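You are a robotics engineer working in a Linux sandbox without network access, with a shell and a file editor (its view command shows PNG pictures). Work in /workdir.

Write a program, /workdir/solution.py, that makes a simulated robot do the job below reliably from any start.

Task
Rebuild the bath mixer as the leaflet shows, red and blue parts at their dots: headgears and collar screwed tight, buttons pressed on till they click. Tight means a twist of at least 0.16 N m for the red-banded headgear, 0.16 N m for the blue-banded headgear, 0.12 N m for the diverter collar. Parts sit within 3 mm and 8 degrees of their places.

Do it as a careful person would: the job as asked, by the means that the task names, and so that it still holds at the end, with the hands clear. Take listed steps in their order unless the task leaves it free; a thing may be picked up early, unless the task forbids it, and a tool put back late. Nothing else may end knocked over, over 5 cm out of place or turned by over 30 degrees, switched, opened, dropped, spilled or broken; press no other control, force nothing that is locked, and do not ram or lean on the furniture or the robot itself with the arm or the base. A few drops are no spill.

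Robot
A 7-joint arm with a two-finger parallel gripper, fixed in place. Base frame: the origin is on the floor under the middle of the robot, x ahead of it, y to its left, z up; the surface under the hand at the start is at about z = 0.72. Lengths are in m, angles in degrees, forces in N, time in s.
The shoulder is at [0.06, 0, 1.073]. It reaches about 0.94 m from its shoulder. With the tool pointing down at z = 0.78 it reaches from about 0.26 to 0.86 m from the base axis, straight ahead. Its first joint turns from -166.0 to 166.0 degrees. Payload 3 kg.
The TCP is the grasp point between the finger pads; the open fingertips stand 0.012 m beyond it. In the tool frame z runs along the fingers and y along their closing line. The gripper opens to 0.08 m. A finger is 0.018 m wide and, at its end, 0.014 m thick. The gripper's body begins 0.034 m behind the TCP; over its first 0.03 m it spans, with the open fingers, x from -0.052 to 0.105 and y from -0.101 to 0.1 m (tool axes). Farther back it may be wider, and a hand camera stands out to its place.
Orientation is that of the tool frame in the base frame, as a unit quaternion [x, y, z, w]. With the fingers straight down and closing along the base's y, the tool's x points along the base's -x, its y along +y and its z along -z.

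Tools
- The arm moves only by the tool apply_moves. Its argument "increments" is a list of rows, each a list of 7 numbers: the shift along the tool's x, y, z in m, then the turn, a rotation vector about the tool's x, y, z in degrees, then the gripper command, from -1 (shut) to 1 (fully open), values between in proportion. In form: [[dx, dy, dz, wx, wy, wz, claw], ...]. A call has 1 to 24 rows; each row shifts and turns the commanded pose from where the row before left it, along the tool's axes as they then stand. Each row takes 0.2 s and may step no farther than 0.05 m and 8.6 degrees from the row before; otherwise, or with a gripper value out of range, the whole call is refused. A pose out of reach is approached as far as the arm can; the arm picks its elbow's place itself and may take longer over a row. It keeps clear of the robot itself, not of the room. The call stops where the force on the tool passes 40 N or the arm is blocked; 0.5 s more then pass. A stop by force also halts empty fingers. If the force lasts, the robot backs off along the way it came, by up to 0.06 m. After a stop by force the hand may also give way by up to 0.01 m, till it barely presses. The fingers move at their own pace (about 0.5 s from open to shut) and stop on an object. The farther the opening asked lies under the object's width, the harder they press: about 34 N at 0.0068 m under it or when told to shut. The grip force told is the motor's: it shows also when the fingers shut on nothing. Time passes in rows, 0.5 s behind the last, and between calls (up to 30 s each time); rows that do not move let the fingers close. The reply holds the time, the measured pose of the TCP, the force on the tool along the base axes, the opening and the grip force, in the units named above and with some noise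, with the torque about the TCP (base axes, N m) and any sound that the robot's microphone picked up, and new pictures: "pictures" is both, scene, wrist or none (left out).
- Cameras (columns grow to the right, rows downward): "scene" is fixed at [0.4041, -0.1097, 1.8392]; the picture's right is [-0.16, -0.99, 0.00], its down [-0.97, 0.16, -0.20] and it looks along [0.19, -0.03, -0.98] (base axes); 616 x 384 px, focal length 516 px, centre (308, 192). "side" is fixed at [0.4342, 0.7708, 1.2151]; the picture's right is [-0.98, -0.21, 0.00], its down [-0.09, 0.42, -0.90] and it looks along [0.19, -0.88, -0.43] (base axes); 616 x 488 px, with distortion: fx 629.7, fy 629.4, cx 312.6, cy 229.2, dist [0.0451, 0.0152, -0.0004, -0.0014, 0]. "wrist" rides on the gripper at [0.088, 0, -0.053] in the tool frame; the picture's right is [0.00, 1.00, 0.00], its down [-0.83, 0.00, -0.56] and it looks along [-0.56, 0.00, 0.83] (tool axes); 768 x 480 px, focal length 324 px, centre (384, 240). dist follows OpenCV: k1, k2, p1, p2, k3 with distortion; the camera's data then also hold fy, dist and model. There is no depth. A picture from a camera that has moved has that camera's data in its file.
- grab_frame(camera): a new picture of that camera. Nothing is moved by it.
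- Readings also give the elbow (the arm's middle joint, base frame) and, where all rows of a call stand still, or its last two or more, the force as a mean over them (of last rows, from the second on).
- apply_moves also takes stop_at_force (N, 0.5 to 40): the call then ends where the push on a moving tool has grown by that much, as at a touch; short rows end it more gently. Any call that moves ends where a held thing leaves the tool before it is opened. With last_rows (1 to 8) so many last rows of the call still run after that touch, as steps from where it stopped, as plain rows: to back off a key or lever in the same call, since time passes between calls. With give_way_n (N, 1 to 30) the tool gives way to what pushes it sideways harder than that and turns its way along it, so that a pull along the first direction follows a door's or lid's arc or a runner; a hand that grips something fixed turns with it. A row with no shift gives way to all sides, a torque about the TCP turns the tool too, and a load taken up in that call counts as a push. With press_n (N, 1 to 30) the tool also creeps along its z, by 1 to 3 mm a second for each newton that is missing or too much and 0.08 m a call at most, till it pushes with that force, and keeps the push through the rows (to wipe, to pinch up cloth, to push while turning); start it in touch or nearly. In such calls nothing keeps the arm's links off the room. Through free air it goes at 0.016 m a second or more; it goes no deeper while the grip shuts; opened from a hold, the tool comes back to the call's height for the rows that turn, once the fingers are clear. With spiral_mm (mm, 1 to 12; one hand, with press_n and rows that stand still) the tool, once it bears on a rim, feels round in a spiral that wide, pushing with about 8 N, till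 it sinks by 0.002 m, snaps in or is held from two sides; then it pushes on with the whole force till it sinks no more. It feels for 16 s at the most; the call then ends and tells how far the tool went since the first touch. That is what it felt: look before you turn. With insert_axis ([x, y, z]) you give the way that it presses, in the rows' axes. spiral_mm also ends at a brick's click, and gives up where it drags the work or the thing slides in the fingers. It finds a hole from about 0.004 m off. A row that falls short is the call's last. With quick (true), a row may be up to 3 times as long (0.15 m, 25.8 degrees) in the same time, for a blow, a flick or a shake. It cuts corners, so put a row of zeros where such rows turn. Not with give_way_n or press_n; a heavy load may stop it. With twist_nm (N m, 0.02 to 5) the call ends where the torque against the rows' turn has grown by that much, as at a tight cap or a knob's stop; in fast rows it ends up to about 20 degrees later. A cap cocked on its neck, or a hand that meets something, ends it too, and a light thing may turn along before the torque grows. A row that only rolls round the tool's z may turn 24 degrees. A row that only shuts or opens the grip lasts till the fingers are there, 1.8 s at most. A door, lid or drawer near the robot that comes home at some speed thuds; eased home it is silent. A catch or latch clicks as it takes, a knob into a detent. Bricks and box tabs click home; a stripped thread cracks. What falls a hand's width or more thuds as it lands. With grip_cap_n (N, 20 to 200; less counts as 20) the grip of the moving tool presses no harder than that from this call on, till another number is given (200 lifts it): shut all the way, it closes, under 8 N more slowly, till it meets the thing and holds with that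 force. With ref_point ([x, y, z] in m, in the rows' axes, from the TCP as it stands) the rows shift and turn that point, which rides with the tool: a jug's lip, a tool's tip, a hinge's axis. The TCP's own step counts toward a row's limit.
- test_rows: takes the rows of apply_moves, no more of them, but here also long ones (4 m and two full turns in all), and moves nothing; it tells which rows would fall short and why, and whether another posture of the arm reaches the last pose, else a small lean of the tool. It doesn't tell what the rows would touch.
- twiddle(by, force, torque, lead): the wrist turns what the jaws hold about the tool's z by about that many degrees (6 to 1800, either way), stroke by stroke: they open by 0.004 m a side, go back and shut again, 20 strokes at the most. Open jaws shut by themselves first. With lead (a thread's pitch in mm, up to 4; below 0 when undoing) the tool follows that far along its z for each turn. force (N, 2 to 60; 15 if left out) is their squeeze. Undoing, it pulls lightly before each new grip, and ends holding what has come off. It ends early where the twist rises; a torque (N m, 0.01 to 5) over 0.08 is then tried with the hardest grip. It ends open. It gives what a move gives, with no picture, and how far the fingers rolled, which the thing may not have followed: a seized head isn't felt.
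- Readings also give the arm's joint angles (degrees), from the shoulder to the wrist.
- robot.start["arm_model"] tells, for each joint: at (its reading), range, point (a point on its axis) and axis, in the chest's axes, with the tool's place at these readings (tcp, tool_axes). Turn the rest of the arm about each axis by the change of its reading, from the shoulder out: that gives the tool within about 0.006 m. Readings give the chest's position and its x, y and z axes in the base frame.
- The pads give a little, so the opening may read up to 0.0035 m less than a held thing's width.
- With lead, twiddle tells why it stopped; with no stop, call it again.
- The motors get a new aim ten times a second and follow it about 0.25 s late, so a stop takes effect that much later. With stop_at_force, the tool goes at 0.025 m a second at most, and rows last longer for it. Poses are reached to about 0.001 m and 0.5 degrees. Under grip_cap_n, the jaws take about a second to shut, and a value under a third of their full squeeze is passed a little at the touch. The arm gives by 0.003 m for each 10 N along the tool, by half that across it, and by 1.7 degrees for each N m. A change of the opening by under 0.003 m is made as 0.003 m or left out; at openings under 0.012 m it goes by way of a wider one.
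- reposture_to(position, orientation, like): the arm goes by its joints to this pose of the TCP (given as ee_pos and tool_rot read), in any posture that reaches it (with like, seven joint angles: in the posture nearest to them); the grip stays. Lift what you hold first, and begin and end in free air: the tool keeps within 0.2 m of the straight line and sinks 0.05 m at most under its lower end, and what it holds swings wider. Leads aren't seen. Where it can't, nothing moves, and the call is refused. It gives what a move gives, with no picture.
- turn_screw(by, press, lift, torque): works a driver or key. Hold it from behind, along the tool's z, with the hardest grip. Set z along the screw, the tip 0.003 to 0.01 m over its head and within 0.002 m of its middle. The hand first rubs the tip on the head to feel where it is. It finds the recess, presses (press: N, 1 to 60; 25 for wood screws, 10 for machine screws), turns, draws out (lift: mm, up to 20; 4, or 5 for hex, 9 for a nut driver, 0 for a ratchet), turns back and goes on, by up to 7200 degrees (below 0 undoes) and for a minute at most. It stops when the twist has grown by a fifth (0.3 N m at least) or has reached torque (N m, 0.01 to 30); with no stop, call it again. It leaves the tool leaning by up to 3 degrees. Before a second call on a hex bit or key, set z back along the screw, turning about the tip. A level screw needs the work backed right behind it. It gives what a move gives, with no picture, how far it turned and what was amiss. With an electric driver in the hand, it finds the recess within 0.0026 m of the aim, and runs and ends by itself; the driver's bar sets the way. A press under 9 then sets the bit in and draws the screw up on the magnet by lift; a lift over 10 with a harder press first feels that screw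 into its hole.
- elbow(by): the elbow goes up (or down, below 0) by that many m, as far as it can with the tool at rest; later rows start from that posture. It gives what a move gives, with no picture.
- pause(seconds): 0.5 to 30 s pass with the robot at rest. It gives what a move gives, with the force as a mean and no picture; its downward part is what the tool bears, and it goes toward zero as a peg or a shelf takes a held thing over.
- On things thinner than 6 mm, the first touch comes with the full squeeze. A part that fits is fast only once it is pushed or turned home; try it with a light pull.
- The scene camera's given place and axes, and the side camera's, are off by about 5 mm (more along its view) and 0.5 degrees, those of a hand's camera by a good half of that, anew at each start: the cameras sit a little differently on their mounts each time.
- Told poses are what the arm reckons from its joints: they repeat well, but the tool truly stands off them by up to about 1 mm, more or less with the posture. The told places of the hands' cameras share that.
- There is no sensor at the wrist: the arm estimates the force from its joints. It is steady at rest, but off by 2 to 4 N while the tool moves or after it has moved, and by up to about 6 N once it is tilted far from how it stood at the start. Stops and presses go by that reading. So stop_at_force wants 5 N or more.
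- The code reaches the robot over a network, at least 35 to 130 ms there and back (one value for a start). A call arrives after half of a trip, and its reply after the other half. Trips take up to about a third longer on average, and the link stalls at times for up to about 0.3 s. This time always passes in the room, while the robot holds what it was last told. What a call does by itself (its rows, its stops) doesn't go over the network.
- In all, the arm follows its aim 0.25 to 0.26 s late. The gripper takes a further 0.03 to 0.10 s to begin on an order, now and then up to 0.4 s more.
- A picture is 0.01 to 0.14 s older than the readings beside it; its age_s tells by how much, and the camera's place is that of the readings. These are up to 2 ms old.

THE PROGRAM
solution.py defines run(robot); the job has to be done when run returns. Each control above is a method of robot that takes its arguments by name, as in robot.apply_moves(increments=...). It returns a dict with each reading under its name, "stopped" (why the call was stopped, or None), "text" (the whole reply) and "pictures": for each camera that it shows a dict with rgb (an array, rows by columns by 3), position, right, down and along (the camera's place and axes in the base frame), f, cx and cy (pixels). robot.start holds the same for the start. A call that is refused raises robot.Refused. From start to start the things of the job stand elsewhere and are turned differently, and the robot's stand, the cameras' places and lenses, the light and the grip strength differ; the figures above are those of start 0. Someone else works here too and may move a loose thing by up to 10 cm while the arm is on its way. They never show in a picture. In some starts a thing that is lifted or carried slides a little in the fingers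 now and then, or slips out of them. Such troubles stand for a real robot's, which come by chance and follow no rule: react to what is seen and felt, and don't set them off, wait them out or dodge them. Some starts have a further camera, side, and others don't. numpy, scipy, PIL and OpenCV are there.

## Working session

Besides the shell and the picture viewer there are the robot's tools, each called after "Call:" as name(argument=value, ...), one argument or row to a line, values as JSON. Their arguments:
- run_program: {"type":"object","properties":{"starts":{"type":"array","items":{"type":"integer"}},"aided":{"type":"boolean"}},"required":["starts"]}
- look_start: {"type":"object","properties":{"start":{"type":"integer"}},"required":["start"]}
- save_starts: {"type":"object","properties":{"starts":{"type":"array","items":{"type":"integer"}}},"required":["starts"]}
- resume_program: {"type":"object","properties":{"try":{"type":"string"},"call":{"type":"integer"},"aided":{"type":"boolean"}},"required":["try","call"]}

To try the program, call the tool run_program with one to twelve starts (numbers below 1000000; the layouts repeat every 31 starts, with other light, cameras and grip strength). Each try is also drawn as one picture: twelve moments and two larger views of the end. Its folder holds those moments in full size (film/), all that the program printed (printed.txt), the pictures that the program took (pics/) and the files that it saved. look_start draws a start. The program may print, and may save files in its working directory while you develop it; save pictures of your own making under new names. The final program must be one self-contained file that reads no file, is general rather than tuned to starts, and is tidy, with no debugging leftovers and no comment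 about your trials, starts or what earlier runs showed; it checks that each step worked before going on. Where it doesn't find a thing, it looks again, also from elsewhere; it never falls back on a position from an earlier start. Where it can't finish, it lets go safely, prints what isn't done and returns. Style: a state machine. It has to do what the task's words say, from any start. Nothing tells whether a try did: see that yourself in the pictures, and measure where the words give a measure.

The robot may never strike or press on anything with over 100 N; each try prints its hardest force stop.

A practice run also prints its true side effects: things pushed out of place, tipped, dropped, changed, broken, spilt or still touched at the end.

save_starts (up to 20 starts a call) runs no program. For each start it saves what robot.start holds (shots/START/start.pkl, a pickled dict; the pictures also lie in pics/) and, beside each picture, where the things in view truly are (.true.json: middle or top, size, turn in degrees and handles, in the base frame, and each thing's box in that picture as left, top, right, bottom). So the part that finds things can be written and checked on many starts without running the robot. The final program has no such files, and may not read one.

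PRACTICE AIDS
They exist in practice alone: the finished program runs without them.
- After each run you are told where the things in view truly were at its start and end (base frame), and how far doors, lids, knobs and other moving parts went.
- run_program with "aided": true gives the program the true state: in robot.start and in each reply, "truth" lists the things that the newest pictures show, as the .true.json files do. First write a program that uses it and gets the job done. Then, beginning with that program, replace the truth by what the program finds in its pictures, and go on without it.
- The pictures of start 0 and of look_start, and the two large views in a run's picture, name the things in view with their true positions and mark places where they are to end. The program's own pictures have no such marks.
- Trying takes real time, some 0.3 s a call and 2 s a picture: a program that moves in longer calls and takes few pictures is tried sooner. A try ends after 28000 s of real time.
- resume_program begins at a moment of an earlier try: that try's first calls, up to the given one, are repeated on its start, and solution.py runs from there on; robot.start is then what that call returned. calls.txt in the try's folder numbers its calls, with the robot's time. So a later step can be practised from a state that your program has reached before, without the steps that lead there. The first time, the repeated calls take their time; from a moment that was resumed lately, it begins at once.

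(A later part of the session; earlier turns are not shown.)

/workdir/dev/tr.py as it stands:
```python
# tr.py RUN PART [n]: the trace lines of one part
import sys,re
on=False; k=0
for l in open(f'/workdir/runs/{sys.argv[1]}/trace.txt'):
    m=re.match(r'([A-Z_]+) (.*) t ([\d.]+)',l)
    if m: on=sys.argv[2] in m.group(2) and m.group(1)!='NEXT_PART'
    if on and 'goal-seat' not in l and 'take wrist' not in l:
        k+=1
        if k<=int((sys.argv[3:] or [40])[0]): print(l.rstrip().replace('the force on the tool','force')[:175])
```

```bash
cd /workdir && cat src/g_job.py
```

```text
# ---------------------------------------------------------------- the job

class State(Enum):
    FIND_BODY = auto()
    MEASURE_BODY = auto()
    NEXT_PART = auto()
    SURVEY = auto()
    SEARCH = auto()
    MEASURE = auto()
    PULL_TRAY = auto()
    PICK = auto()
    PUT_DOWN = auto()
    CARRY = auto()
    INSERT = auto()
    PRESS = auto()
    SCREW = auto()
    TIGHTEN = auto()
    UNSCREW = auto()
    CHECK = auto()
    GIVE_UP = auto()
    RETURN_TRAYS = auto()
    PARK = auto()
    DONE = auto()


PATIENCE = 20
AFTER_PATIENCE = {State.GIVE_UP: State.RETURN_TRAYS, State.RETURN_TRAYS: State.PARK, State.PARK: State.DONE}
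AFTER_BLOCK = {State.PULL_TRAY: State.SURVEY, State.PICK: State.SEARCH, State.PUT_DOWN: State.SEARCH,
               State.INSERT: State.CHECK, State.SCREW: State.TIGHTEN}
OVERVIEW = 0.92
CLEAR = 0.805


class Job:
    """The state machine: each state is a method that returns the next state."""

    def __init__(self, robot):
        self.arm = Arm(robot)
        self.bench = Bench()
        self.calibrated = False
        self.visits = Counter()     # how often each state has run for the part in work
        self.part = None            # the part in work
        self.leads = []             # the poses where it may be
        self.lookouts = []          # the places and wrist angles from which it is yet to be sought
        self.misses = []            # the grips that have failed on it
        self.goal = None            # where it is to sit, as seen from close by
        self.fast = False           # whether it has been felt to be tight or heard to click

    def run(self):
        state = State.FIND_BODY
        while state is not State.DONE:
            self.visits[state] += 1
            state = self.step(state) if self.visits[state] <= PATIENCE else AFTER_PATIENCE.get(state, State.GIVE_UP)
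        missing = [part.name for part in self.bench.parts if not part.fitted]
        print("Not done: " + ", ".join(missing) + "." if missing else "The mixer is rebuilt.")

    def step(self, state):
        arm = self.arm
        try:
            try:
                return getattr(self, state.name.lower())()
            except (Blocked, arm.robot.Refused):
                print(f"A move was stopped in {state.name}.")
                if arm.held is None:
                    arm.grip(max(arm.opening, arm.width + 0.008))
                arm.feel(0.03 * UP, force=20)
                return AFTER_BLOCK.get(state, state) if arm.held is None else state
        except Dropped:
            print(f"The {self.part.name} slipped out of the fingers.")
            arm.held, self.part.strayed = None, True
            arm.grip(self.part.width + 2 * PLAY)
            self.seek_from(arm.tool.place)
            return State.CHECK if gap(arm.tool.place, self.bench.seat(self.part).place) < 0.02 else State.SEARCH

    # ------------------------------------------------------------ getting about

    def hang(self, tool):
        """How far the hand, or what it holds, reaches down below the TCP."""
        low = underside(tool, HAND + finger_boxes(self.arm.opening))
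        if self.arm.held is not None:
            pose = tool.times(self.arm.held)
            low = min(low, pose.place[2] + lowest(self.part, pose.turn))
        return tool.place[2] - low

    def has_room(self, tools):
        cloud, boxes = self.bench.obstacles(tools[0].place), HAND + finger_boxes(self.arm.opening)
        return all(clearance(tool, boxes, cloud) > 0.01 for tool in tools)

    def travel(self, goal):
        """Goes to the goal by way of a height where neither the hand nor what it holds meets anything."""
        arm = self.arm
        if arm.held is None and gap(arm.aim.place, goal.place) < 0.01 and arm.aim.place[2] > CLEAR:
            if self.has_room(path(arm.aim, goal, 0.02)):
                return arm.move(goal)
        level = max(self.bench.top + max(self.hang(arm.aim), self.hang(goal)) + 0.012, goal.place[2])
        arm.rise(level)
        arm.move(goal.at(level))
        if level > goal.place[2] + MM:
            arm.move(goal, 0.02)

    def look_from(self, place, yaw):
        self.travel(pointing_down(within_reach(place), yaw))
        return self.arm.look()

    def look_round(self, place, z, angles):
        """Pictures of a place from several sides, from as near, as low and as far apart as leaves the hand room."""
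        place, outward = within_reach(at_height(place, z)), azimuth(place)
        for back, share, lift in product((0, 0.05, 0.1, 0.2), (1, 0.7, 0.45, 0.2), np.arange(0, 0.07, 0.01)):
            views = [pointing_down(place + lift * UP - back * heading(outward), outward + share * angle) for angle in angles]
            if self.has_room([views[0], *path(views[0], views[-1], 1)]):
                break
        if wrist_angle(self.arm.aim) > 0:
            views.reverse()
        self.travel(views[0])
        pictures = [self.arm.look()]
        for view in views[1:]:
            self.arm.roll(wrist_angle(view) - wrist_angle(self.arm.aim))
            pictures.append(self.arm.look())
        return pictures

    def inspect(self, place, z, fit):
        """The score and the pose that fit finds in close pictures; if the score is poor, it looks from other sides."""
        found = []
        for angles in ((-85, 0, 85), (-55, 25, 55)):
            found.append(fit(self.look_round(place, z, angles)))
            if found[-1][0] > 0.45:
                break
        return max(found, key=first)

    def reach_for(self, tool, opening):
        """Opens the hand above that pose and feels its way down to it; tells whether it got there untouched."""
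        arm, near = self.arm, tool.shifted(-0.03 * tool.axis)
        arm.opening = opening
        self.travel(near.at(max(near.place[2], CLEAR + 0.005)))
        if not all(arm.feel(goal.place - arm.aim.place) for goal in (near, tool)):
            return False
        arm.settle(tool)
        return True

    def let_go(self, opening):
        """Opens the hand and draws it back along the fingers."""
        self.arm.held = None
        self.arm.grip(opening)
        self.arm.withdraw(-0.03 * self.arm.aim.axis)

    # ------------------------------------------------------------ the body

    def find_body(self):
        for radius, angle in ((0.5, 0), (0.42, 30), (0.6, -30)):
            for direction in (20, -15, 55, -50, 90):
                picture = self.look_from(SHOULDER + radius * heading(direction) + 1.0 * UP, direction + angle)
                for self.bench.body in body_candidates(picture):
                    return State.MEASURE_BODY
        return State.GIVE_UP

    def measure_body(self):
        """Measures the body from all round. The first time, this also tells how the camera sits on the hand."""
        body = self.bench.body
        pictures = [self.look_from(body.apply([-0.03, 0, 0.25]), body.yaw)]
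        body = min(body_candidates(pictures[0]), key=lambda seen: gap(seen.place, body.place), default=None)
        if body is None:
            return State.FIND_BODY
        self.bench.body = body
        if self.calibrated:
            pictures += self.look_round(body.place, OVERVIEW, (-50, 50))
            body = refine(pictures, self.bench.mixer(), body.at(TABLE), [0.005, 0.005, MM, 0, 0, 2], reaches=(4, 3, 2, 1.5))
        else:
            pictures += self.look_round(body.place, TABLE + 0.14, (-80, -30, 30, 80))
            for side in (1, -1):
                pictures += self.look_round(body.apply([0, side * TAP_PITCH, 0]), TABLE + 0.13, (-60, 60))
            self.arm.mount, body = calibrate(pictures, body)
        if self.bench.mixer().score(pictures, body) < (0.35 if self.calibrated else 0.55):
            return State.MEASURE_BODY
        self.bench.body, self.calibrated = body, True
        return State.NEXT_PART if self.arm.held is None else State.CARRY

    # ------------------------------------------------------------ finding the next part

    def next_part(self):
        self.part = next((part for part in self.bench.parts if not part.fitted), None)
        if self.part is None:
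            return State.RETURN_TRAYS
        self.visits, self.misses = Counter(), []
        self.seek_from(self.bench.tray(self.part.tray).place)
        return State.SURVEY

    def seek_from(self, place):
        """Plans where a search is to look: round that place first, then ever farther off, then all again askew."""
        grid = [self.bench.body.apply([x, y, 0]) for x in (0.02, -0.12, -0.26) for y in (0, 0.2, -0.2, 0.4, -0.4)]
        grid.sort(key=lambda other: gap(other, place))
        self.lookouts = [(place, angle) for angle in (0, 80, -80)] + [(other, angle) for angle in (0, 70) for other in grid]

    def look_at_tray(self, side):
        """A picture of the whole tray, which also updates the tray's pose; None if there is no such picture."""
        tray = self.bench.tray(side)
        for height, angle in ((0, 0), (0, 0), (0.05, 0), (0.1, 25), (0.1, -25)):
            picture = self.look_from(at_height(tray.apply([-0.035, 0, 0]), OVERVIEW + height), tray.yaw + angle)
            seen, whole = min(trays_in(picture), key=lambda each: gap(each[0].place, tray.place), default=(tray, False))
            if gap(seen.place, tray.place) < 0.2:
                tray = seen if whole else Pose(seen.place, tray.turn)
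                if whole:
                    self.bench.trays[side] = tray
                    self.bench.homes.setdefault(side, tray)
                    return picture
        return None

    def survey(self):
        """Looks over the part's tray, and notes where each of its parts stands now."""
        self.arm.opening = WIDE
        picture = self.look_at_tray(self.part.tray)
        if picture is None:
            return State.SEARCH
        loose = [part for part in self.bench.parts if part.tray == self.part.tray and not part.fitted]
        found = survey(picture, loose, self.bench.screens(picture.tool.place, loose))
        for part, poses in found.items():
            part.pose = poses[0] if poses else part.pose
        self.leads = found[self.part][:2]
        return State.MEASURE

    def search(self):
        """Looks for a part that has strayed and may rest in any way, on the table, in a tray or on the board."""
        part, bench = self.part, self.bench
        self.arm.opening, part.pose, part.strayed = WIDE, None, True
        while self.lookouts:
            place, angle = self.lookouts.pop(0)
            picture = self.look_round(place, OVERVIEW - 0.03, [angle])[0]
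            hits = [(score, pose) for level in (TABLE + TRAY_FLOOR / 2, TABLE + BOARD.high[2])
                    for score, pose in spot(picture, part, level, turns_at(part, part.leans), bench.solids(), 0.17)
                    if score > 0.2 and abs(bench.floor(pose.place) - level) < 0.005]
            hits = [(score - 2 * gap(middle_of(part, pose), place), pose) for score, pose in hits]
            self.leads = [pose for _, pose in distinct(hits, part)[:2]]
            if self.leads:
                return State.MEASURE
        return State.GIVE_UP

    def measure(self):
        """Takes a close look at the best lead."""
        if not self.leads:
            return State.SEARCH
        part, bench = self.part, self.bench
        lead = part.pose = self.leads.pop(0)
        middle = middle_of(part, lead)
        if gap(middle, SHOULDER) > REACH and bench.tray_under(middle) is not None:
            return State.PULL_TRAY
        self.arm.opening = WIDE
        screens = bench.screens(middle, [part])

        def fit(pictures):
            score, pose = pin_down(pictures, part, lead, screens)
            return (score, pose) if score > 0.45 and not part.strayed else any_way_up(pictures, part, middle, screens)

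        score, pose = self.inspect(middle, max(TABLE + 0.1, middle[2] + part.lathe.height / 2 + 0.035), fit)
        part.pose = pose if score > 0.35 and not (part.strayed and bench.taken(part, pose)) else None
        return State.MEASURE if part.pose is None else State.PICK

    # ------------------------------------------------------------ the trays

    def drag_tray(self, side, shift):
        """Slides a tray over the table by its near wall."""
        tray, boxes = self.bench.trays[side], HAND + finger_boxes(0.022)
        places = [tray.apply([0.0015 - TRAY_SIZE[0] / 2, y, 0.021]) for y in (0, 0.02, -0.02, 0.04, -0.04)]
        cloud = np.vstack([pose.apply(solid.cloud) for solid, pose in self.bench.solids()])
        tool = max((pointing_down(place, tray.yaw + angle) for place in places for angle in (90, -90)),
                   key=lambda tool: merit(tool, boxes, cloud, 90 * side))
        if self.reach_for(tool, 0.022):
            self.arm.grip(0)
            if 0.001 < self.arm.width < 0.006:
                self.arm.feel(shift, 0.005, force=20)
                self.bench.shift_tray(side, at_height(self.arm.tool.place - tool.place, 0))
        self.let_go(0.022)

    def pull_tray(self):
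        """Pulls the tray along its own length till its parts are within reach."""
        part, bench = self.part, self.bench
        side = bench.tray_under(middle_of(part, part.pose))
        way = -heading(bench.trays[side].yaw - 2 * side)
        places = [middle_of(other, other.pose) for other in bench.parts_in(side)]
        length = 0.02
        while max(gap(place + length * way, SHOULDER) for place in places) > REACH - 0.008 and length < 0.15:
            length += 0.005
        self.drag_tray(side, length * way)
        self.leads = [part.pose]
        return State.MEASURE if part.strayed else State.SURVEY

    def return_trays(self):
        """Pushes each tray back till it is seen where it stood."""
        self.arm.opening = WIDE
        for side, home in self.bench.homes.items():
            if self.look_at_tray(side) and gap(self.bench.trays[side].place, home.place) > 0.012:
                self.drag_tray(side, home.place - self.bench.trays[side].place)
                return State.RETURN_TRAYS
        return State.PARK

    # ------------------------------------------------------------ picking and carrying

    def best_grip(self):
        """The grip that leaves the hand most room and is unlike those that have failed; None if there is no room."""
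        part, bench = self.part, self.bench
        middle = middle_of(part, part.pose)
        cloud = bench.obstacles(middle, [part])

        def worth(grip):
            failures = sum(gap(miss.place, grip.tool.place) < 0.004 and abs(miss.matrix[:, 1] @ grip.tool.matrix[:, 1]) > 0.85
                           for miss in self.misses)
            return merit(grip.tool, HAND + finger_boxes(grip.opening) + finger_boxes(grip.width), cloud) - grip.cost - 0.012 * failures

        grip = max(grips(part, bench.floor(middle)), key=worth, default=None)
        return grip if grip and clearance(grip.tool, HAND, cloud) > 0 else None

    def pick(self):
        """Feels its way round the part, looks whether it is still there, grips it and lifts it free."""
        part, arm, grip = self.part, self.arm, self.best_grip()
        if grip is None:
            return State.SEARCH
        screens = self.bench.screens(part.pose.place, [part])
        if self.reach_for(grip.tool, grip.opening):
            score, _ = best_shift([arm.look()], part.model, part.pose, lattice([0.0015, 0.0015, 0], 0.5 * MM), screens)
            if score > 0.22:
                arm.grip(0)
                picture = arm.look()
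                held = picture.tool.inverse().times(part.pose)
                square = held.lean > 172 and grip.width == part.width
                if abs(arm.width - grip.width) < 0.003 or (not square and arm.width > 0.005):
                    arm.held = gripped(picture, part, held, screens) if square else held
                    if arm.feel(0.025 * UP, force=15):
                        part.pose = None
                        return State.CARRY if square else State.PUT_DOWN
        self.misses.append(grip.tool)
        self.let_go(grip.opening)
        return State.SEARCH if part.strayed else State.SURVEY

    def put_down(self):
        """Sets the part down on the bare table, as upright as the hand can turn it, to be taken anew."""
        part, arm = self.part, self.arm
        _, tool = min(placings(part, arm.held, self.bench.bare_spot(part)), key=first)
        self.travel(tool.shifted(0.05 * UP))
        arm.feel(tool.place - arm.aim.place, 0.002, force=9)
        arm.ease_off()
        pose, part.strayed = arm.tool.times(arm.held), True
        self.leads = [pose]
        self.seek_from(pose.place)
        self.let_go(arm.width + 2 * PLAY)
        return State.MEASURE

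    def holds_well(self, picture):
        """Looks how the part sits in the fingers now; tells whether that is clear."""
        if self.arm.width < 0.3 * self.part.width:
            raise Dropped
        score, self.arm.held = watch(picture, self.part, self.arm.held)
        return score > 0.12

    def carry(self):
        """Brings the part over its seat, and looks at both from there."""
        part, arm, bench = self.part, self.arm, self.bench
        seat, boxes = bench.seat(part), HAND + finger_boxes(part.width + 2 * PLAY)
        cloud = bench.obstacles(seat.place, [part])
        tool = max(tool_poses(part, seat.shifted(0.003 * UP), arm.held),
                   key=lambda tool: merit(tool, boxes, cloud, 40 if part.twist else 0))
        spin = tool.times(arm.held).turn
        self.travel(Pose(at_height(seat.place, bench.top + 0.012), spin).times(arm.held.inverse()))
        picture = arm.look()
        if not self.holds_well(picture):
            return State.PUT_DOWN
        screens = part.model.placed(picture.tool.times(arm.held)) + [(box, bench.body) for box in PIPES]
        body = refine([picture], bench.mixer(), bench.body, [MM, MM, 0, 0, 0, 0.5], screens)
        if bench.mixer().score([picture], body, screens) < 0.25 or gap(body.place, bench.body.place) > 0.003:
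            return State.MEASURE_BODY
        self.goal = Pose(body.apply([0, part.side * TAP_PITCH, part.seat]), spin)
        return State.INSERT

    # ------------------------------------------------------------ fitting

    def foot(self):
        """The height of the held part's foot over the body's."""
        return self.arm.tool.apply(self.arm.held.place)[2] - self.bench.body.place[2]

    def holding_at(self, foot):
        """The tool's pose that has the held part on its goal's axis, with its foot at that height."""
        return self.goal.at(self.bench.body.place[2] + foot).times(self.arm.held.inverse())

    def line_up(self, stack, hover):
        """Brings the part close above what it goes on, and onto its axis; tells whether it sits well in the fingers."""
        arm, body = self.arm, self.bench.body
        arm.feel(self.holding_at(hover).place - arm.aim.place)
        picture = arm.look()
        if not self.holds_well(picture):
            return False
        axis = refine([picture], stack, Pose(at_height(self.goal.place, body.place[2]), body.turn),
                      [0.7 * MM, 0.7 * MM, 0, 0, 0, 0], self.part.model.placed(picture.tool.times(arm.held)), (2, 1.5))
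        self.goal = Pose(at_height(axis.place, self.goal.place[2]), self.goal.turn)
        arm.settle(self.holding_at(hover))
        return True

    def enter(self, depth, spread):
        """Lowers the part; where it catches, it tries so far to each side. Tells whether it went in."""
        arm, lined_up = self.arm, self.arm.aim
        for offset in [ZERO, ZERO] + [spread * heading(angle) for angle in (0, 180, 60, 240, 120, 300)]:
            arm.follow(path(arm.aim, lined_up.shifted(offset).at(arm.aim.place[2]), MM))
            arm.feel((depth - self.foot()) * UP, 0.002)
            arm.ease_off()
            if self.foot() < max(self.part.entered, depth + 1.7 * MM):
                return True
            arm.withdraw(0.004 * UP)
        return False

    def push_in(self, depth):
        """Pushes the piston's seals down the bore. The arm gives under the load, so it goes on by what is left."""
        for _ in range(8):
            left = self.foot() - depth
            if left < MM or not self.arm.feel(-left * UP, 0.0015, force=30) or self.arm.reply["wrist_force"][2] > 30:
                break
        self.arm.ease_off()

    def insert(self):
        """Puts the part into its place. If that fails twice, it is put down and taken anew."""
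        part, arm = self.part, self.arm
        stack, again = self.bench.stack(part.side), self.visits[State.INSERT] % 2 == 0
        hover = max(pose.place[2] + lathe.height for lathe, pose in stack.pieces) + 0.005
        if not self.line_up(stack, hover):
            return State.PUT_DOWN
        arm.clicked = self.fast = False
        depth = max(part.depth, FLANGE + FINGERTIPS - arm.held.place[2])
        if not self.enter(depth, (1.6 if again else 0.8) * MM):
            arm.feel((hover - self.foot()) * UP)
            return State.PUT_DOWN if again else State.CARRY
        if part.twist:
            arm.held = None
            return State.SCREW
        if part.kind == "piston":
            self.push_in(depth)
        self.let_go(part.width + 2 * PLAY)
        self.fast = arm.clicked
        return State.PRESS if part.kind in ("piston", "button") and not self.fast else State.CHECK

    def press(self):
        """Presses the piston or a button home with the shut fingertips."""
        arm = self.arm
        touch = self.goal.place[2] + self.part.lathe.height + FINGERTIPS
        above = pointing_down(at_height(self.goal.place, touch + 0.022), arm.aim.yaw)
        arm.move(above, 0.01)
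        arm.grip(0)
        if arm.feel(-0.014 * UP, 0.003, force=33):
            arm.feel(-0.025 * UP, 0.0012, force=33)
        arm.withdraw(above.place - arm.aim.place)
        self.fast = arm.clicked
        return State.CHECK

    def take_at(self, foot, tips, wrist):
        """Lets go of the screwed part, turns the wrist to that angle and takes the part again."""
        arm = self.arm
        arm.grip(2 * self.part.lathe.radius + 0.008)
        arm.roll(wrist - wrist_angle(arm.aim))
        place = at_height(self.goal.place, self.bench.body.place[2] + foot + tips + FINGERTIPS)
        arm.settle(pointing_down(place, arm.tool.yaw))
        arm.grip(0)

    def screw(self):
        """Runs the part down its thread to just short of its seat."""
        for foot in self.part.seat + THREAD * np.linspace(1, 0.2, 5):
            self.take_at(foot, self.part.tips, 100)
            self.arm.roll(-200)
        return State.TIGHTEN

    def tighten(self):
        """Turns on slowly, a headgear by its hexagon, till the twist has stopped two strokes in a row."""
        part, arm = self.part, self.arm
        stops = 0
        for _ in range(22):
            wrist = wrist_angle(arm.aim)
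            self.take_at(part.seat, 0.016 if part.kind == "headgear" else part.tips, wrist + 120 * (wrist < -30))
            free = arm.follow([arm.aim.spun(angle) for angle in np.linspace(0, 24 if stops else 60, 25)[1:]], twist_nm=part.twist)
            stops = 0 if free else stops + 1
            if stops == 2:
                break
        self.fast = stops == 2
        self.let_go(2 * part.lathe.radius + 0.008)
        return State.CHECK

    def unscrew(self):
        """Undoes a part that has not run down its thread, so that it can be started again."""
        part = self.part
        for foot in part.seat + THREAD * np.linspace(0.5, 1, 6):
            self.take_at(foot, part.tips, -100)
            self.arm.roll(200)
        self.let_go(2 * part.lathe.radius + 0.008)
        self.leads = [part.pose]
        return State.MEASURE

    def check(self):
        """Looks whether the part sits in its place, and chooses the remedy if it doesn't."""
        part, bench = self.part, self.bench
        self.arm.opening, part.pose = WIDE, bench.seat(part)

        def fit(pictures):
            screens = part.model.placed(part.pose)
            bench.body = refine(pictures, bench.mixer(), bench.body, [MM, MM, 0, 0, 0, 0.3], screens)
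            return on_stack(pictures, part, bench.seat(part), bench.screens(part.pose.place, [part]))

        score, part.pose = self.inspect(part.pose.place, part.pose.place[2] + part.lathe.height + 0.035, fit)
        seat = bench.seat(part)
        if score < 0.3:
            self.seek_from(seat.place)
            return State.SEARCH
        on_axis = gap(part.pose.place, seat.place) < 0.0028 and part.pose.lean < 7
        square = part.kind != "handle" or abs(wrap(part.pose.yaw - seat.yaw, 90)) < 6
        seated = on_axis and square and part.pose.place[2] < seat.place[2] + 0.002
        if seated and (self.fast or not (part.twist or part.kind == "button")):
            part.fitted = True
            print(f"The {part.name} is fitted.")
            return State.NEXT_PART
        part.strayed, self.goal = True, seat
        if part.twist:
            return State.TIGHTEN if seated else State.UNSCREW
        return State.PRESS if on_axis and part.kind in ("piston", "button") else State.PICK

    # ------------------------------------------------------------ the end

    def give_up(self):
        if self.arm.held is not None:
            self.put_down()
        return State.RETURN_TRAYS

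    def park(self):
        self.arm.rise(OVERVIEW + 0.03)
        return State.DONE


def run(robot):
    Job(robot).run()
```

```bash
cd /workdir && cat src/e_find.py && cat dev/z_dev.py dev/h_inject.py dev/lib.py dev/sub.py && ls dev runs
```

```text
# ---------------------------------------------------------------- finding the body

def dots_in(picture, colour, level):
    """The middles of the patches of this colour that have a dot's size and roundness at that level."""
    outlines, _ = cv2.findContours(picture.paints[colour], cv2.RETR_EXTERNAL, cv2.CHAIN_APPROX_NONE)
    for outline in outlines:
        if len(outline) >= 12:
            flat = (picture.on_level(outline[:, 0], level)[:, :2] / MM).astype(np.float32)
            moments = cv2.moments(flat)
            radius = np.sqrt(moments["m00"] / np.pi)
            if 6.5 < radius < 11.5 and cv2.minEnclosingCircle(flat)[1] < 1.25 * radius:
                yield np.array([moments["m10"] / moments["m00"] * MM, moments["m01"] / moments["m00"] * MM, level])


def body_candidates(picture):
    """The poses of the body that the pairs of a red and a blue dot in the picture suggest."""
    level = TABLE + DOT_PLACES["red"][2]
    for red in dots_in(picture, "red", level):
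        for blue in dots_in(picture, "blue", level):
            if abs(gap(red, blue) - 2 * TAP_PITCH) < 0.009:
                turn = turned("z", bearing(red - blue) - 90)
                yield Pose((red + blue) / 2 - turn.apply((DOT_PLACES["red"] + DOT_PLACES["blue"]) / 2), turn)


def calibrate(pictures, body):
    """Finds the camera's mount error and the body's pose from pictures taken all round the body."""
    sightings = []
    for picture in pictures:
        for colour, own in DOT_PLACES.items():
            dot = body.apply(own)
            sightings += [(picture, own, picture.project(seen)) for seen in dots_in(picture, colour, dot[2])
                          if gap(seen, dot) < 0.025]

    def posed(x):
        for picture in pictures:
            picture.set_mount(x[:6] * MOUNT_DOUBT)
        return Pose(body.place + x[6:9] * [0.02, 0.02, 0.001], turned("z", 5 * x[9]) * body.turn)

    def errors(x):
        now = posed(x)
        return np.r_[np.ravel([picture.project(now.apply(own)) - pixel for picture, own, pixel in sightings]), x]

    x = least_squares(errors, np.zeros(10), loss="soft_l1").x
    mount, rough = x[:6] * MOUNT_DOUBT, posed(x)
    return mount, refine(pictures, BODY, rough.at(TABLE), [0.01, 0.01, 0.001, 0, 0, 3], reaches=(4, 3, 2, 1.5), mount=mount)


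# ---------------------------------------------------------------- finding trays and parts

def trays_in(picture):
    """The green areas in the picture: their poses, and whether each shows a whole tray."""
    mask = cv2.morphologyEx(picture.paints["green"], cv2.MORPH_OPEN, np.ones((3, 3), np.uint8))
    for outline in cv2.findContours(mask, cv2.RETR_EXTERNAL, cv2.CHAIN_APPROX_SIMPLE)[0]:
        flat = (picture.on_level(outline[:, 0], TABLE + TRAY_RIM)[:, :2] / MM).astype(np.float32)
        if len(flat) > 3 and 8e3 < cv2.contourArea(flat) < 8e4:
            middle, size, angle = cv2.minAreaRect(flat)
            place = at_height(np.array(middle) * MM, TABLE)
            yaw = bearing(place) + wrap(angle - bearing(place), 90)
            if size[0] != size[1]:
                yaw = bearing(place) + wrap(angle + 90 * (size[0] > size[1]) - bearing(place), 180)
            yield Pose(place, turned("z", yaw)), bool(np.abs(np.sort(size) * MM - TRAY_SIZE).max() < 0.008)


def spot(picture, part, level, turns, screens, radius):
    """The likeliest poses of the part within a radius of the hand, if it rests at that level in one of these turns."""
    tile, spread = 0.018, lattice([0.011, 0.011, 0], 1.5 * MM)
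    rows, columns = np.nonzero(picture.paints[part.paint][::2, ::2])
    pixels = np.stack([columns, rows], 1) * 2
    floor = picture.on_level(pixels, level + MM)
    near = np.hypot(*(floor - picture.tool.place)[:, :2].T) < radius
    pixels = pixels[near][picture.sees(floor[near], screens)]
    found = []
    for turn in turns:
        mark = turn.apply(part.paint_at * UP)
        points = picture.on_level(pixels, level - lowest(part, turn) + mark[2]) - mark
        cells, counts = np.unique(np.round(points[:, :2] / tile), axis=0, return_counts=True)
        cells = cells[counts >= 4]
        for block in np.unique(cells // 4, axis=0):
            places = np.array([at_height(cell * tile, points[0, 2]) for cell in cells[(cells // 4 == block).all(1)]])
            shifts = places[:, None] - places.mean(0) + spread
            start = Pose(places.mean(0), turn)
            scores = part.model.match(picture, start, shifts.reshape(-1, 3), broad=True)
            if scores is not None:
                found += [(row.max(), start.shifted(own[row.argmax()])) for row, own in zip(scores.reshape(len(places), -1), shifts)]
    found = [hit for hit in distinct(found, part)[:8] if part.model.in_sight(picture, hit[1], screens) > 0.6]
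    return distinct([sharpen([picture], part, pose, screens) for _, pose in found[:4]], part)


def sharpen(pictures, part, pose, screens=()):
    """The best match close to a rough pose; a handle or a lying part is also turned a little."""
    middle = middle_of(part, pose)
    hits = []
    for angle in (0, -3, 3, -6, 6) if part.kind == "handle" or 30 < pose.lean < 150 else (0,):
        turn = turned("z", angle)
        start = Pose(middle + turn.apply(pose.place - middle), turn * pose.turn)
        hits.append(best_shift(pictures, part.model, start, lattice([0.002, 0.002, 0], 0.5 * MM), screens))
    return max(hits, key=first)


def pin_down(pictures, part, pose, screens):
    """The score and the exact pose of an upright part near a rough pose, from pictures of several sides."""
    _, pose = best_shift(pictures, part.model, pose, lattice([0.009, 0.009, 0.009], 1.5 * MM), screens, broad=True)
    _, pose = sharpen(pictures, part, pose, screens)
    pose = refine(pictures, part.model, pose, [2 * MM, 2 * MM, 2 * MM, 0, 0, 3 * (part.kind == "handle")], screens)
    return part.model.score(pictures, pose, screens), pose


def any_way_up(pictures, part, middle, screens):
    """The score and the exact pose of a part that may lean or lie in any way about a rough middle."""
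    def about(turn, middle):
        return Pose(middle - turn.apply(part.lathe.height / 2 * UP), turn)

    def nudged(pose, step):
        twists = [Rotation.identity()] + [turned(axis, side * step) for side in (1, -1)
                                          for axis in ("xyz" if part.kind == "handle" else "xy")]
        return max((best_shift(pictures, part.model, about(pose.turn * twist, middle_of(part, pose)),
                               lattice([0.0015] * 3, 0.75 * MM), screens, broad=step > 3) for twist in twists), key=first)

    def best_of(leans, count):
        shifts = lattice([0.012, 0.012, 0.008], 2 * MM)
        return sorted((best_shift(pictures, part.model, about(turn, middle), shifts, screens, broad=True)
                       for turn in turns_at(part, leans)), key=first)[-count:]

    def likelihood(fit):
        return fit[0] + 0.05 * (fit[1].lean < 6) + 0.05 * any(abs(fit[1].lean - lean) < 6 for lean in part.leans)

    hits = [hit for lean in part.leans for hit in best_of([lean], 3)]
    fits = [pin_down(pictures, part, pose, screens) for _, pose in hits]
    for _, pose in sorted(hits, key=first)[-2:] + best_of(range(15, 180 if len(part.leans) > 1 else 46, 15), 4):
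        for step in (6, 6, 4, 3, 2):
            _, pose = nudged(pose, step)
        pose = refine(pictures, part.model, pose, [MM, MM, MM, 3, 3, 3 * (part.kind == "handle")], screens, axes=pose.turn)
        fits.append((part.model.score(pictures, pose, screens), pose))
    return max(fits, key=likelihood)


def on_stack(pictures, part, seat, screens):
    """The score and the pose of a part that sits in its seat or is caught above it."""
    _, pose = best_shift(pictures, part.model, seat.shifted(0.013 * UP), lattice([0.0015, 0.0015, 0.0135], 1.5 * MM), screens, True)
    score, pose = max((pin_down(pictures, part, start, screens) for start in (seat, pose)), key=first)
    if score < 0.4 or pose.place[2] > seat.place[2] + 0.002:
        return any_way_up(pictures, part, middle_of(part, pose), screens)
    return score, pose


def gripped(picture, part, held, screens):
    """The pose, in the tool's axes, of a part that the fingers have just centred between them."""
    held = Pose(held.place * [part.kind != "handle", 0, 1], held.turn)
    pose = refine([picture], part.model, picture.tool.times(held), [0, 0.5 * MM, MM, 0, 0, 2], screens, axes=picture.tool.turn)
    held = picture.tool.inverse().times(pose)
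    return Pose(held.place * [1, 0, 1], held.turn)


def watch(picture, part, held):
    """The score and the pose, in the tool's axes, of a carried part that may have slid down in the fingers."""
    tool = picture.tool
    slides = np.arange(min(part.in_hand.place[2] - held.place[2], 0) - MM, 0.015, 0.25 * MM)
    scores = [part.model.match(picture, tool.times(held), np.outer(slides, tool.axis) + aside * tool.matrix[:, 1])
              for aside in (0, 0.5 * MM, -0.5 * MM)]
    if scores[0] is None:
        return -1.0, held
    scores = np.max(scores, 0)
    best = np.argmax(scores + 0.06 * (np.abs(slides) < 0.6 * MM))
    if abs(slides[best]) < 0.6 * MM:
        return scores[best], held
    pose = tool.times(held.shifted(slides[best] * UP))
    pose = refine([picture], part.model, pose, [0.1 * MM, 0.1 * MM, 2 * MM, 0, 4, 0], axes=tool.turn)
    return max(scores[best], part.model.score([picture], pose)), tool.inverse().times(pose)


def turns_at(part, leans):
    """The turns that give the part one of these leans, in steps of 15 degrees."""
    for lean in leans:
        for yaw in np.linspace(0, 360, max(1, round(24 * np.sin(np.radians(lean)))), endpoint=False):
            for spin in range(0, 90 if part.kind == "handle" else 1, 15):
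                yield turned("z", yaw) * turned("y", lean) * turned("z", spin - yaw)


def survey(picture, parts, screens=()):
    """Looks for parts that stand in a tray. The plainest come first, and no two are seen in the same spot."""
    order = ["headgear", "ring", "piston", "collar", "shroud", "handle", "jumper", "button"]
    screens, found = list(screens), {}
    for part in sorted(parts, key=lambda part: order.index(part.kind)):
        level = TABLE + (RING_POST if part.kind == "ring" else TRAY_FLOOR)
        found[part] = [pose for score, pose in spot(picture, part, level, turns_at(part, [0]), screens, 0.3)
                       if score > 0.28 and not any(overlap(part, pose, other, poses[0]) for other, poses in found.items() if poses)]
        if found[part]:
            screens += part.model.placed(found[part][0])
    return found


def overlap(part, pose, other, other_pose):
    return gap(middle_of(part, pose), middle_of(other, other_pose)) < 0.8 * (part.lathe.radius + other.lathe.radius)


def lowest(part, turn):
    """The height of the part's lowest point over its foot's middle, when it is turned so."""
    upright = turn.apply(UP)[2]
    return float((part.lathe.section @ [-np.sqrt(max(1 - upright ** 2, 0)), upright]).min())


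def middle_of(part, pose):
    return pose.apply(part.lathe.height / 2 * UP)


def distinct(hits, part):
    """The hits from the best down, one for each spot."""
    kept = []
    for score, pose in sorted(hits, key=lambda hit: -hit[0])[:60]:
        if all(gap(middle_of(part, pose), middle_of(part, other)) > 0.012 for _, other in kept):
            kept.append((score, pose))
    return kept


# ================================================================ development harness (not in the final program)
import pickle as _pickle, time as _time, traceback as _tb
np.set_printoptions(suppress=True, precision=1, linewidth=200)
_LOG, _OUT, _JOB = [], [], []
def _say(*a): _OUT.append(' '.join(str(x) for x in a))
def _mm(v): return np.round(np.asarray(v) * 1000, 1)
def _wrap(owner, name, after):
    old = getattr(owner, name) if not isinstance(owner, dict) else owner[name]
    def new(*a, **k):
        r = old(*a, **k); after(r, *a, **k); return r
    if isinstance(owner, dict): owner[name] = new
    else: setattr(owner, name, new)
def _truth(key, near):
    c = [t for t in _JOB[0].truth if key in t['name']]
    return min(c, key=lambda t: gap(t['centre'], near)) if c else None
def _vs(part, pose):
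    t = _truth(part.kind, pose.place)
    return '' if t is None else f"err {_mm(middle_of(part, pose) - t['centre'])} tilt {t['tilt']} yaw {t['yaw']}"
def _look(pic, arm):
    j = _JOB[0]; j.truth = arm.reply.get('truth', [])
    shot = arm.reply['pictures']['wrist']
    _LOG.append(dict(tag=f"{len(_LOG)}_{j.state}_{j.part.name if j.part else ''}", pic=dict(shot, rgb=cv2.imencode('.png', np.asarray(shot['rgb']))[1]), mount=arm.mount.copy(),
                     last={k: v for k, v in arm.reply.items() if k != 'pictures'}, held=None if j.arm.held is None else (j.arm.held.place, j.arm.held.turn.as_quat()),
                     body=None if j.bench.body is None else (j.bench.body.place, j.bench.body.yaw),
                     trays={k: (t.place, t.yaw) for k, t in j.bench.trays.items()}, homes={k: (t.place, t.yaw) for k, t in j.bench.homes.items()},
                     parts=[(p.fitted, None if p.pose is None else (p.pose.place, p.pose.turn.as_quat())) for p in j.bench.parts]))
_wrap(Arm, 'look', _look)
def _follow(r, arm, poses, **k):
    l = arm.reply
    if l['stopped'] or l.get('heard'):
        j = _JOB[0]
        _say('    stop', str(l['stopped'])[8:42], l.get('heard') or '', 'F', l['wrist_force'], 'T', l['torque'][2], f'wrist {wrist_angle(arm.tool):.0f} w', _mm(arm.width), 'z', l['ee_pos'][2], '' if j.arm.held is None else f'foot {_mm(j.foot())}')
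_wrap(Arm, 'follow', _follow)
_DEPTH = [0]
def _fit(name):
    old = globals()[name]
    def new(pics, part, *a):
        _DEPTH[0] += 1; r = old(pics, part, *a); _DEPTH[0] -= 1
        if not _DEPTH[0]: _say('    ' + name[:3], f'#{len(_LOG) - 1} {r[0]:.2f}', 'z', _mm(r[1].place[2] - TABLE), f'lean {r[1].lean:.1f} yaw {wrap(r[1].yaw - _JOB[0].bench.body.yaw, 90):.1f}', _vs(part, r[1]))
        return r
    globals()[name] = new
for _n in ('pin_down', 'any_way_up', 'on_stack'): _fit(_n)
_wrap(Job, 'best_grip', lambda r, j: _say('    grip', None if r is None else f'wrist {wrist_angle(r.tool):.0f} tilt {180 - r.tool.lean:.0f} open {r.opening * 1000:.0f} cost {r.cost * 1000:.1f} room {1000 * clearance(r.tool, HAND + finger_boxes(r.opening), j.bench.obstacles(r.tool.place, [j.part])):.1f}'))
_wrap(globals(), 'watch', lambda r, pic, part, held: _say('    held', f'#{len(_LOG) - 1} {r[0]:.2f}', _mm(r[1].place), f'lean {180 - r[1].lean:.1f} w', _mm(_JOB[0].arm.width), _vs(part, pic.tool.times(r[1]))))
_wrap(Job, 'take_at', lambda r, j, *a, **k: _say('    take', f'wrist {wrist_angle(j.arm.tool):.0f} w', _mm(j.arm.width), 'F', j.arm.reply['wrist_force']))
_wrap(Arm, 'settle', lambda r, arm, goal: _SET.append(goal.place - arm.tool.place))
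_SET = []
_step = Job.step
def _stepped(j, state):
    j.state = state.name
    _say(state.name, j.part.name if j.part else '', 't', j.arm.reply['time_s'])
    r = _step(j, state)
    j.trail.append(state.name)
    if state is State.PICK and j.arm.held is not None: _say('    gripped', _mm(j.arm.held.place), 'w', _mm(j.arm.width), 'g', j.arm.reply['grip_force'])
    if state in (State.SEARCH, State.SURVEY): _say('    leads', f'#{len(_LOG) - 1}', [_vs(j.part, p) + f' lean {p.lean:.0f}' for p in j.leads])
    if state is State.PUT_DOWN: _say('    down', f'tilt {180 - j.arm.tool.lean:.0f} lean {j.leads[0].lean:.0f}' if j.leads else '', j.arm.reply['text'].split('joint angles: ')[1].split(']')[0])
    if state is State.MEASURE_BODY: _say('    body', _mm(j.bench.body.place), round(j.bench.body.yaw, 1), 'mount', _mm(j.arm.mount))
    if state in (State.CARRY, State.INSERT) and j.goal is not None: _say('    goal-seat', _mm(j.goal.place - j.bench.seat(j.part).place), 'F', j.arm.reply['wrist_force'])
    return r
Job.step = _stepped
import builtins as _b
def print(*a): _say('>>>', *a)
def run(robot):
    j = Job(robot); j.truth, j.state, j.trail = [], '', []; _JOB[:] = [j]; t0 = _time.time()
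    try:
        _HOOK(j); j.run()
    except Exception:
        _say(_tb.format_exc()); _b.print(_tb.format_exc()[-900:])
    _say('settle rms', _mm(np.sqrt(np.mean(np.square(_SET), 0))) if _SET else '', '|', _OUT[-1][-200:])
    open('trace.txt', 'w').write('\n'.join(_OUT) + '\n'); _pickle.dump(_LOG, open('log.pkl', 'wb'))
    _b.print(_OUT[-1][-200:], f"t={j.arm.reply['time_s']} real={_time.time() - t0:.0f} cpu={_time.process_time():.0f}", ' '.join(f'{k}:{n}' for k, n in Counter(j.trail).items() if n != 14 and k not in ('FIND_BODY', 'NEXT_PART', 'PARK')))
def _HOOK(j): pass
def _HOOK(j):
    rng = np.random.default_rng(int(abs(j.arm.reply['ee_pos'][0]) * 1e5) + int(j.arm.reply['pictures']['wrist']['rgb'].sum()) % 1000)
    doomed = {j.bench.parts[i] for i in rng.choice(14, 5, replace=False)}
    carry = j.carry
    def troubled():
        part, arm = j.part, j.arm
        if part not in doomed: return carry()
        doomed.discard(part); mode = rng.choice(['low', 'tilt', 'far'], p=[0.2, 0.45, 0.35])
        if mode == 'far':
            arm.rise(j.bench.top + 0.012 + j.hang(arm.aim))
            arm.move(arm.aim.shifted(at_height(j.bench.seat(part).place - arm.aim.place, 0) * rng.random() * 0.85))
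        else:
            arm.move(arm.aim.shifted((0.02 + 0.03 * rng.random()) * UP))
            if mode == 'tilt': arm.move(arm.aim.times(Pose(ZERO, turned('y', rng.uniform(15, 30)))))
        arm.opening = arm.width + 0.005
        arm.follow([arm.aim.shifted(k * 0.004 * UP) for k in (1, 2, 3, 4)])
        _say('INJECT', part.name, mode)
        raise Dropped
    j.carry = troubled
import glob, pickle, sys, os, fnmatch, time
sys.path.insert(0, '/workdir/dev')
from mont import mont
for _f in sorted(glob.glob('/workdir/src/*.py')): exec(compile(open(_f).read(), _f, 'exec'))
np.set_printoptions(suppress=True, precision=4, linewidth=200)
RUNS = sorted(os.path.basename(os.path.dirname(p)) for p in glob.glob('/workdir/runs/01[56]_*/log.pkl'))
def log(run):
    return {e['tag']: e for e in pickle.load(open(f'/workdir/runs/{run}/log.pkl', 'rb'))}
def pic(e, mount=np.zeros(6)):
    return Picture(dict(e['last'], pictures={'wrist': e['pic']}), mount)
def true(e, key, near=None):
    c = [t for t in e['last']['truth'] if key in t['name']]
    near = e['last']['ee_pos'] if near is None else near
    return min(c, key=lambda t: gap(t['centre'], near)) if c else None
def zoom(v, centre, size=0.035, out=400, pts=(), text=''):
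    centre = np.array(centre); uv = v.project(centre); h = size * v.focal / ((centre - v.eye) @ v.axes[:, 2]); k = out / 2 / h
    M = np.array([[-k, 0, out / 2 + k * uv[0]], [0, -k, out / 2 + k * uv[1]]])
    im = cv2.warpAffine(np.ascontiguousarray(v.rgb[:, :, ::-1]), M, (out, out), flags=cv2.INTER_CUBIC)
    for P, col in pts:
        if len(P):
            for x in v.project(P) @ M[:, :2].T + M[:, 2]: cv2.circle(im, tuple(int(round(t * 8)) for t in x), 9, col, -1, cv2.LINE_AA, 3)
    cv2.putText(im, text, (3, out - 6), 0, 0.5, (0, 255, 255), 1)
    return im
def newlog(run):
    L = pickle.load(open(f'/workdir/runs/{run}/log.pkl', 'rb'))
    for e in L: e['run'] = run
    return L
def npic(e):
    p = e['pic']
    if p['rgb'].ndim < 3: p = dict(p, rgb=cv2.imdecode(p['rgb'], cv2.IMREAD_COLOR))
    return Picture(dict(e['last'], pictures={'wrist': p}), e['mount'])
def P(t): return Pose(t[0], Rotation.from_quat(t[1]) if np.size(t[1]) == 4 else turned('z', t[1]))
def bench_of(e):
    b = Bench(); b.body = P(e['body']); b.trays = {k: P(t) for k, t in e['trays'].items()}
    for p, (f, t) in zip(b.parts, e['parts']): p.fitted, p.pose = f, (None if t is None else P(t))
    return b
def part_of(e, b): return next(p for p in b.parts if e['tag'].endswith(p.name))
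_bench_of=bench_of
def bench_of(e):
    b=_bench_of(e)
    if 'homes' in e: b.homes={k: P(t) for k, t in e['homes'].items()}
    elif -1 in b.trays: b.homes={-1: b.trays[-1].shifted(0.1*heading(b.trays[-1].yaw))}
    return b
def sub(f, a, b, n=1):
    f='/workdir/src/'+[x for x in __import__('os').listdir('/workdir/src') if x.startswith(f)][0]
    s=open(f).read(); assert s.count(a)>=1, (f,a); open(f,'w').write(s.replace(a,b) if n==0 else s.replace(a,b,n))
def between(f, a, b, new):
    """replace from the start of a up to (not including) b"""
    f='/workdir/src/'+[x for x in __import__('os').listdir('/workdir/src') if x.startswith(f)][0]
    s=open(f).read(); i=s.index(a); j=s.index(b,i+1); open(f,'w').write(s[:i]+new+s[j:])
dev:
ba.py
ba2.py
base.py
base2.py
cal.py
col.py
col2.py
det.py
det2.py
ev_all.py
ev_any.py
ev_ghost.py
ev_search.py
ev_watch.py
ex1.py
ex2.py
ex3.py
ex4.py
ex5.py
ex6.py
ex7.py
falls.py
h_drop.py
h_inject.py
h_piston.py
hand.py
inhand_pics.py
lay.py
lg.py
lib.py
lm.py
mont.py
parts.py
pm.py
pre.py
prof.py
sh.py
slides.py
sub.py
top.py
tr.py
truth.py
v.py
vis0.py
watch.py
z_dev.py

runs:
002_start1
004_start0
005_start0
006_start0
007_start0
008_start0
009_start0
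010_start0
011_start0
012_start0
013_start0
014_start0
015_start11
015_start2
015_start3
015_start5
015_start7
015_start9
016_start11
016_start13
016_start15
016_start16
016_start18
016_start20
016_start22
016_start24
016_start26
016_start28
017_start0
018_start0
019_start13
019_start17
019_start22
019_start28
019_start3
019_start4
019_start5
019_start9
020_start13
021_start3
022_start10
022_start11
022_start12
022_start13
022_start14
022_start19
022_start22
022_start3
022_start5
022_start6
022_start8
022_start9
023_start13
024_start13
025_start13
025_start14
026_start1
026_start16
026_start21
026_start22
026_start25
026_start3
026_start7
026_start8
027_start10
027_start15
027_start19
027_start23
027_start27
027_start28
027_start29
027_start30
027_start5
027_start6
027_start8
027_start9
028_start0
028_start1
028_start12
028_start16
028_start17
028_start2
028_start4
028_start7
029_start0
029_start1
029_start12
029_start16
029_start17
029_start18
029_start4
029_start7
```

```bash
cd /workdir && python3 dev/tr.py 029_start1 "hot button" 40; cat dev/v.py; python3 dev/tr.py 027_start27 "hot button" 20;  python3 dev/tr.py 027_start27 "cold button" 20
```

```text
SURVEY hot button t 1514.1
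    leads #187 ['err [-1. -0.  0.] tilt 0 yaw 153.0 lean 0']
MEASURE hot button t 1521.5
    pin #190 0.89 z 4.6 lean 0.0 yaw 43.3 err [-0.8  0.5  0.6] tilt 0 yaw 153.0
PICK hot button t 1531.6
    grip wrist 72 tilt 0 open 36 cost 0.0 room 6.7
    gripped [ 0.2  0.  14.3] w 21.7 g 44.1
CARRY hot button t 1552.4
INJECT hot button far
>>> The hot button slipped out of the fingers.
SEARCH hot button t 1558.7
    leads #198 ['err [-3.   5.5 -9. ] tilt 130 yaw -65.0 lean 0']
MEASURE hot button t 1581.6
    pin #201 0.38 z 9.5 lean 0.0 yaw 43.3 err [-1.9  1.  -1.5] tilt 130 yaw -65.0
    any #201 0.78 z 20.8 lean 129.7 yaw 1.8 err [-1.1  0.9 -0. ] tilt 130 yaw -65.0
PICK hot button t 1592.3
    grip wrist -31 tilt 0 open 36 cost 15.0 room 31.7
    stop in row 8: force ch  F [0.1, -0.4, 2.1] T -0.03 wrist -31 w 35.3 z 0.7466
SEARCH hot button t 1613.3
    leads #204 ['err [ 0.5  8.5 -9. ] tilt 130 yaw -65.0 lean 0']
MEASURE hot button t 1626.2
    pin #207 0.43 z 9.7 lean 0.0 yaw 43.3 err [-2.1  1.5 -1.3] tilt 130 yaw -65.0
    any #207 0.79 z 20.7 lean 129.3 yaw 22.7 err [-1.3  1.  -0.1] tilt 130 yaw -65.0
PICK hot button t 1636.9
    grip wrist 9 tilt 0 open 38 cost 23.1 room 18.8
    stop in row 5: force ch  F [1.4, 0.0, 0.9] T -0.01 wrist 9 w 38.0 z 0.76
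SEARCH hot button t 1659.8
    leads #208 ['err [ 2.7  0.5 -4.8] tilt 130 yaw -65.0 lean 90']
MEASURE hot button t 1663.9
    pin #211 0.21 z 16.8 lean 90.0 yaw -13.7 err [-5.9 -1.2 -0.2] tilt 130 yaw -65.0
    any #211 0.78 z 20.7 lean 129.5 yaw 8.1 err [-1.2  0.9 -0.1] tilt 130 yaw -65.0
PICK hot button t 1675.0
    grip wrist 54 tilt 0 open 36 cost 22.5 room 10.4
    stop in row 5: force ch  F [2.1, -0.3, 1.5] T -0.09 wrist 54 w 35.7 z 0.7626
SEARCH hot button t 1695.2
    leads #221 ['err [206.5 -61.5  18. ] tilt 129 yaw -85.0 lean 0']
MEASURE hot button t 1735.6
    pin #224 -0.11 z 30.5 lean 0.0 yaw 43.3 err [196.5 -68.   19.5] tilt 128 yaw -86.0
    any #224 0.00 z 19.1 lean 90.0 yaw 13.3 err [222.2 -63.3   2.1] tilt 128 yaw -86.0
    pin #227 -0.12 z 26.0 lean 0.0 yaw 43.3 err [196.5 -61.   15. ] tilt 128 yaw -85.0
# v.py RUN n n n ... [-f]: pictures of a harness log; zoomed on the TCP with the held model, or whole (-f)
from lib import *
L=newlog(sys.argv[1]); ims=[]; full='-f' in sys.argv
for n in [int(a) for a in sys.argv[2:] if a.isdigit()]:
    e=L[n]; v=npic(e)
    if full: im=np.ascontiguousarray(v.rgb[:,:,::-1]); cv2.putText(im,e['tag'],(4,470),0,.6,(0,255,255),1); ims.append(im); continue
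    b=bench_of(e); p=part_of(e,b); pose=v.tool.times(P(e['held'])) if e['held'] else p.pose
    ims.append(zoom(v,middle_of(p,pose),0.04,out=380,pts=[] if '-n' in sys.argv else [(p.model.contour(v,pose,spacing=.002)[0],(255,0,255))],text=e['tag']))
cv2.imwrite('tmp/m1.png',mont(ims,2 if full else 4))
SURVEY hot button t 1005.7
    leads #120 ['err [-1.5  0.5  0. ] tilt 0 yaw 34.0 lean 0']
MEASURE hot button t 1010.7
    pin #122 0.85 z 3.7 lean 0.0 yaw 36.5 err [-0.9  0.3 -0.3] tilt 0 yaw 34.0
PICK hot button t 1018.6
    grip wrist 65 tilt 0 open 36 cost 0.0 room 5.6
SURVEY hot button t 1037.8
    leads #125 ['err [-1.5  0.   0. ] tilt 0 yaw 29.0 lean 0']
MEASURE hot button t 1043.6
    pin #127 0.84 z 3.8 lean 0.0 yaw 36.5 err [-1.   0.3 -0.2] tilt 0 yaw 29.0
    any #127 0.84 z 3.8 lean 0.0 yaw 36.5 err [-1.   0.3 -0.2] tilt 0 yaw 29.0
PICK hot button t 1051.7
    grip wrist -25 tilt 0 open 36 cost 0.0 room -2.6
    gripped [-0.5 -0.  12.6] w 19.2 g 24.4
CARRY hot button t 1073.6
    held #130 0.22 [-0.5 -0.  12.6] lean 0.1 w 19.2 err [-1.9  0.1  0.6] tilt 0 yaw 42.0
INSERT hot button t 1078.0
    held #131 0.17 [-0.5 -0.  12.6] lean 0.1 w 19.2 err [-1.4  0.9  0.6] tilt 0 yaw 42.0
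    stop in row 16: force c  F [-1.3, 0.6, 1.5] T 0.02 wrist -1 w 19.2 z 0.8665 foot 134.0
    stop  snap F [-3.4, 0.6, 4.3] T 0.0 wrist -1 w 19.2 z 0.8617 foot 129.2
SURVEY cold button t 1103.6
    leads #134 ['err [-0.5  0.   0. ] tilt 0 yaw 7.0 lean 0']
MEASURE cold button t 1109.2
    pin #136 0.82 z 3.7 lean 0.0 yaw 36.4 err [-0.1  0.9 -0.3] tilt 0 yaw 7.0
PICK cold button t 1114.8
    grip wrist 8 tilt 0 open 36 cost 0.0 room 11.2
SURVEY cold button t 1127.4
    leads #138 ['err [-0.5  0.5  0. ] tilt 0 yaw 7.0 lean 0']
MEASURE cold button t 1132.0
    pin #140 0.82 z 3.6 lean 0.0 yaw 36.4 err [ 0.1  0.9 -0.4] tilt 0 yaw 7.0
    any #140 0.82 z 3.6 lean 0.0 yaw 36.4 err [ 0.1  0.9 -0.4] tilt 0 yaw 7.0
PICK cold button t 1139.3
    grip wrist 48 tilt 0 open 36 cost 0.0 room 6.4
    gripped [ 0.4 -0.  14.1] w 19.1 g 23.8
CARRY cold button t 1161.7
    held #143 0.19 [ 0.4 -0.  14.1] lean 0.1 w 19.0 err [-1.1  0.9 -0.4] tilt 0 yaw -19.0
INSERT cold button t 1166.7
    held #144 0.16 [ 0.4 -0.  14.1] lean 0.1 w 19.0 err [-1.   1.  -0.3] tilt 0 yaw -19.0
    stop  snap F [-3.2, 0.8, 4.8] T -0.05 wrist 4 w 19.0 z 0.8626 foot 128.6
CHECK cold button t 1178.5
```

```bash
cd /workdir && ./py dev/v.py 029_start1 187 191 192 193 -f && cp tmp/m1.png tmp/m2.png && ./py dev/v.py 027_start27 123 124 128 129 -f
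```

```text
(no output)
```

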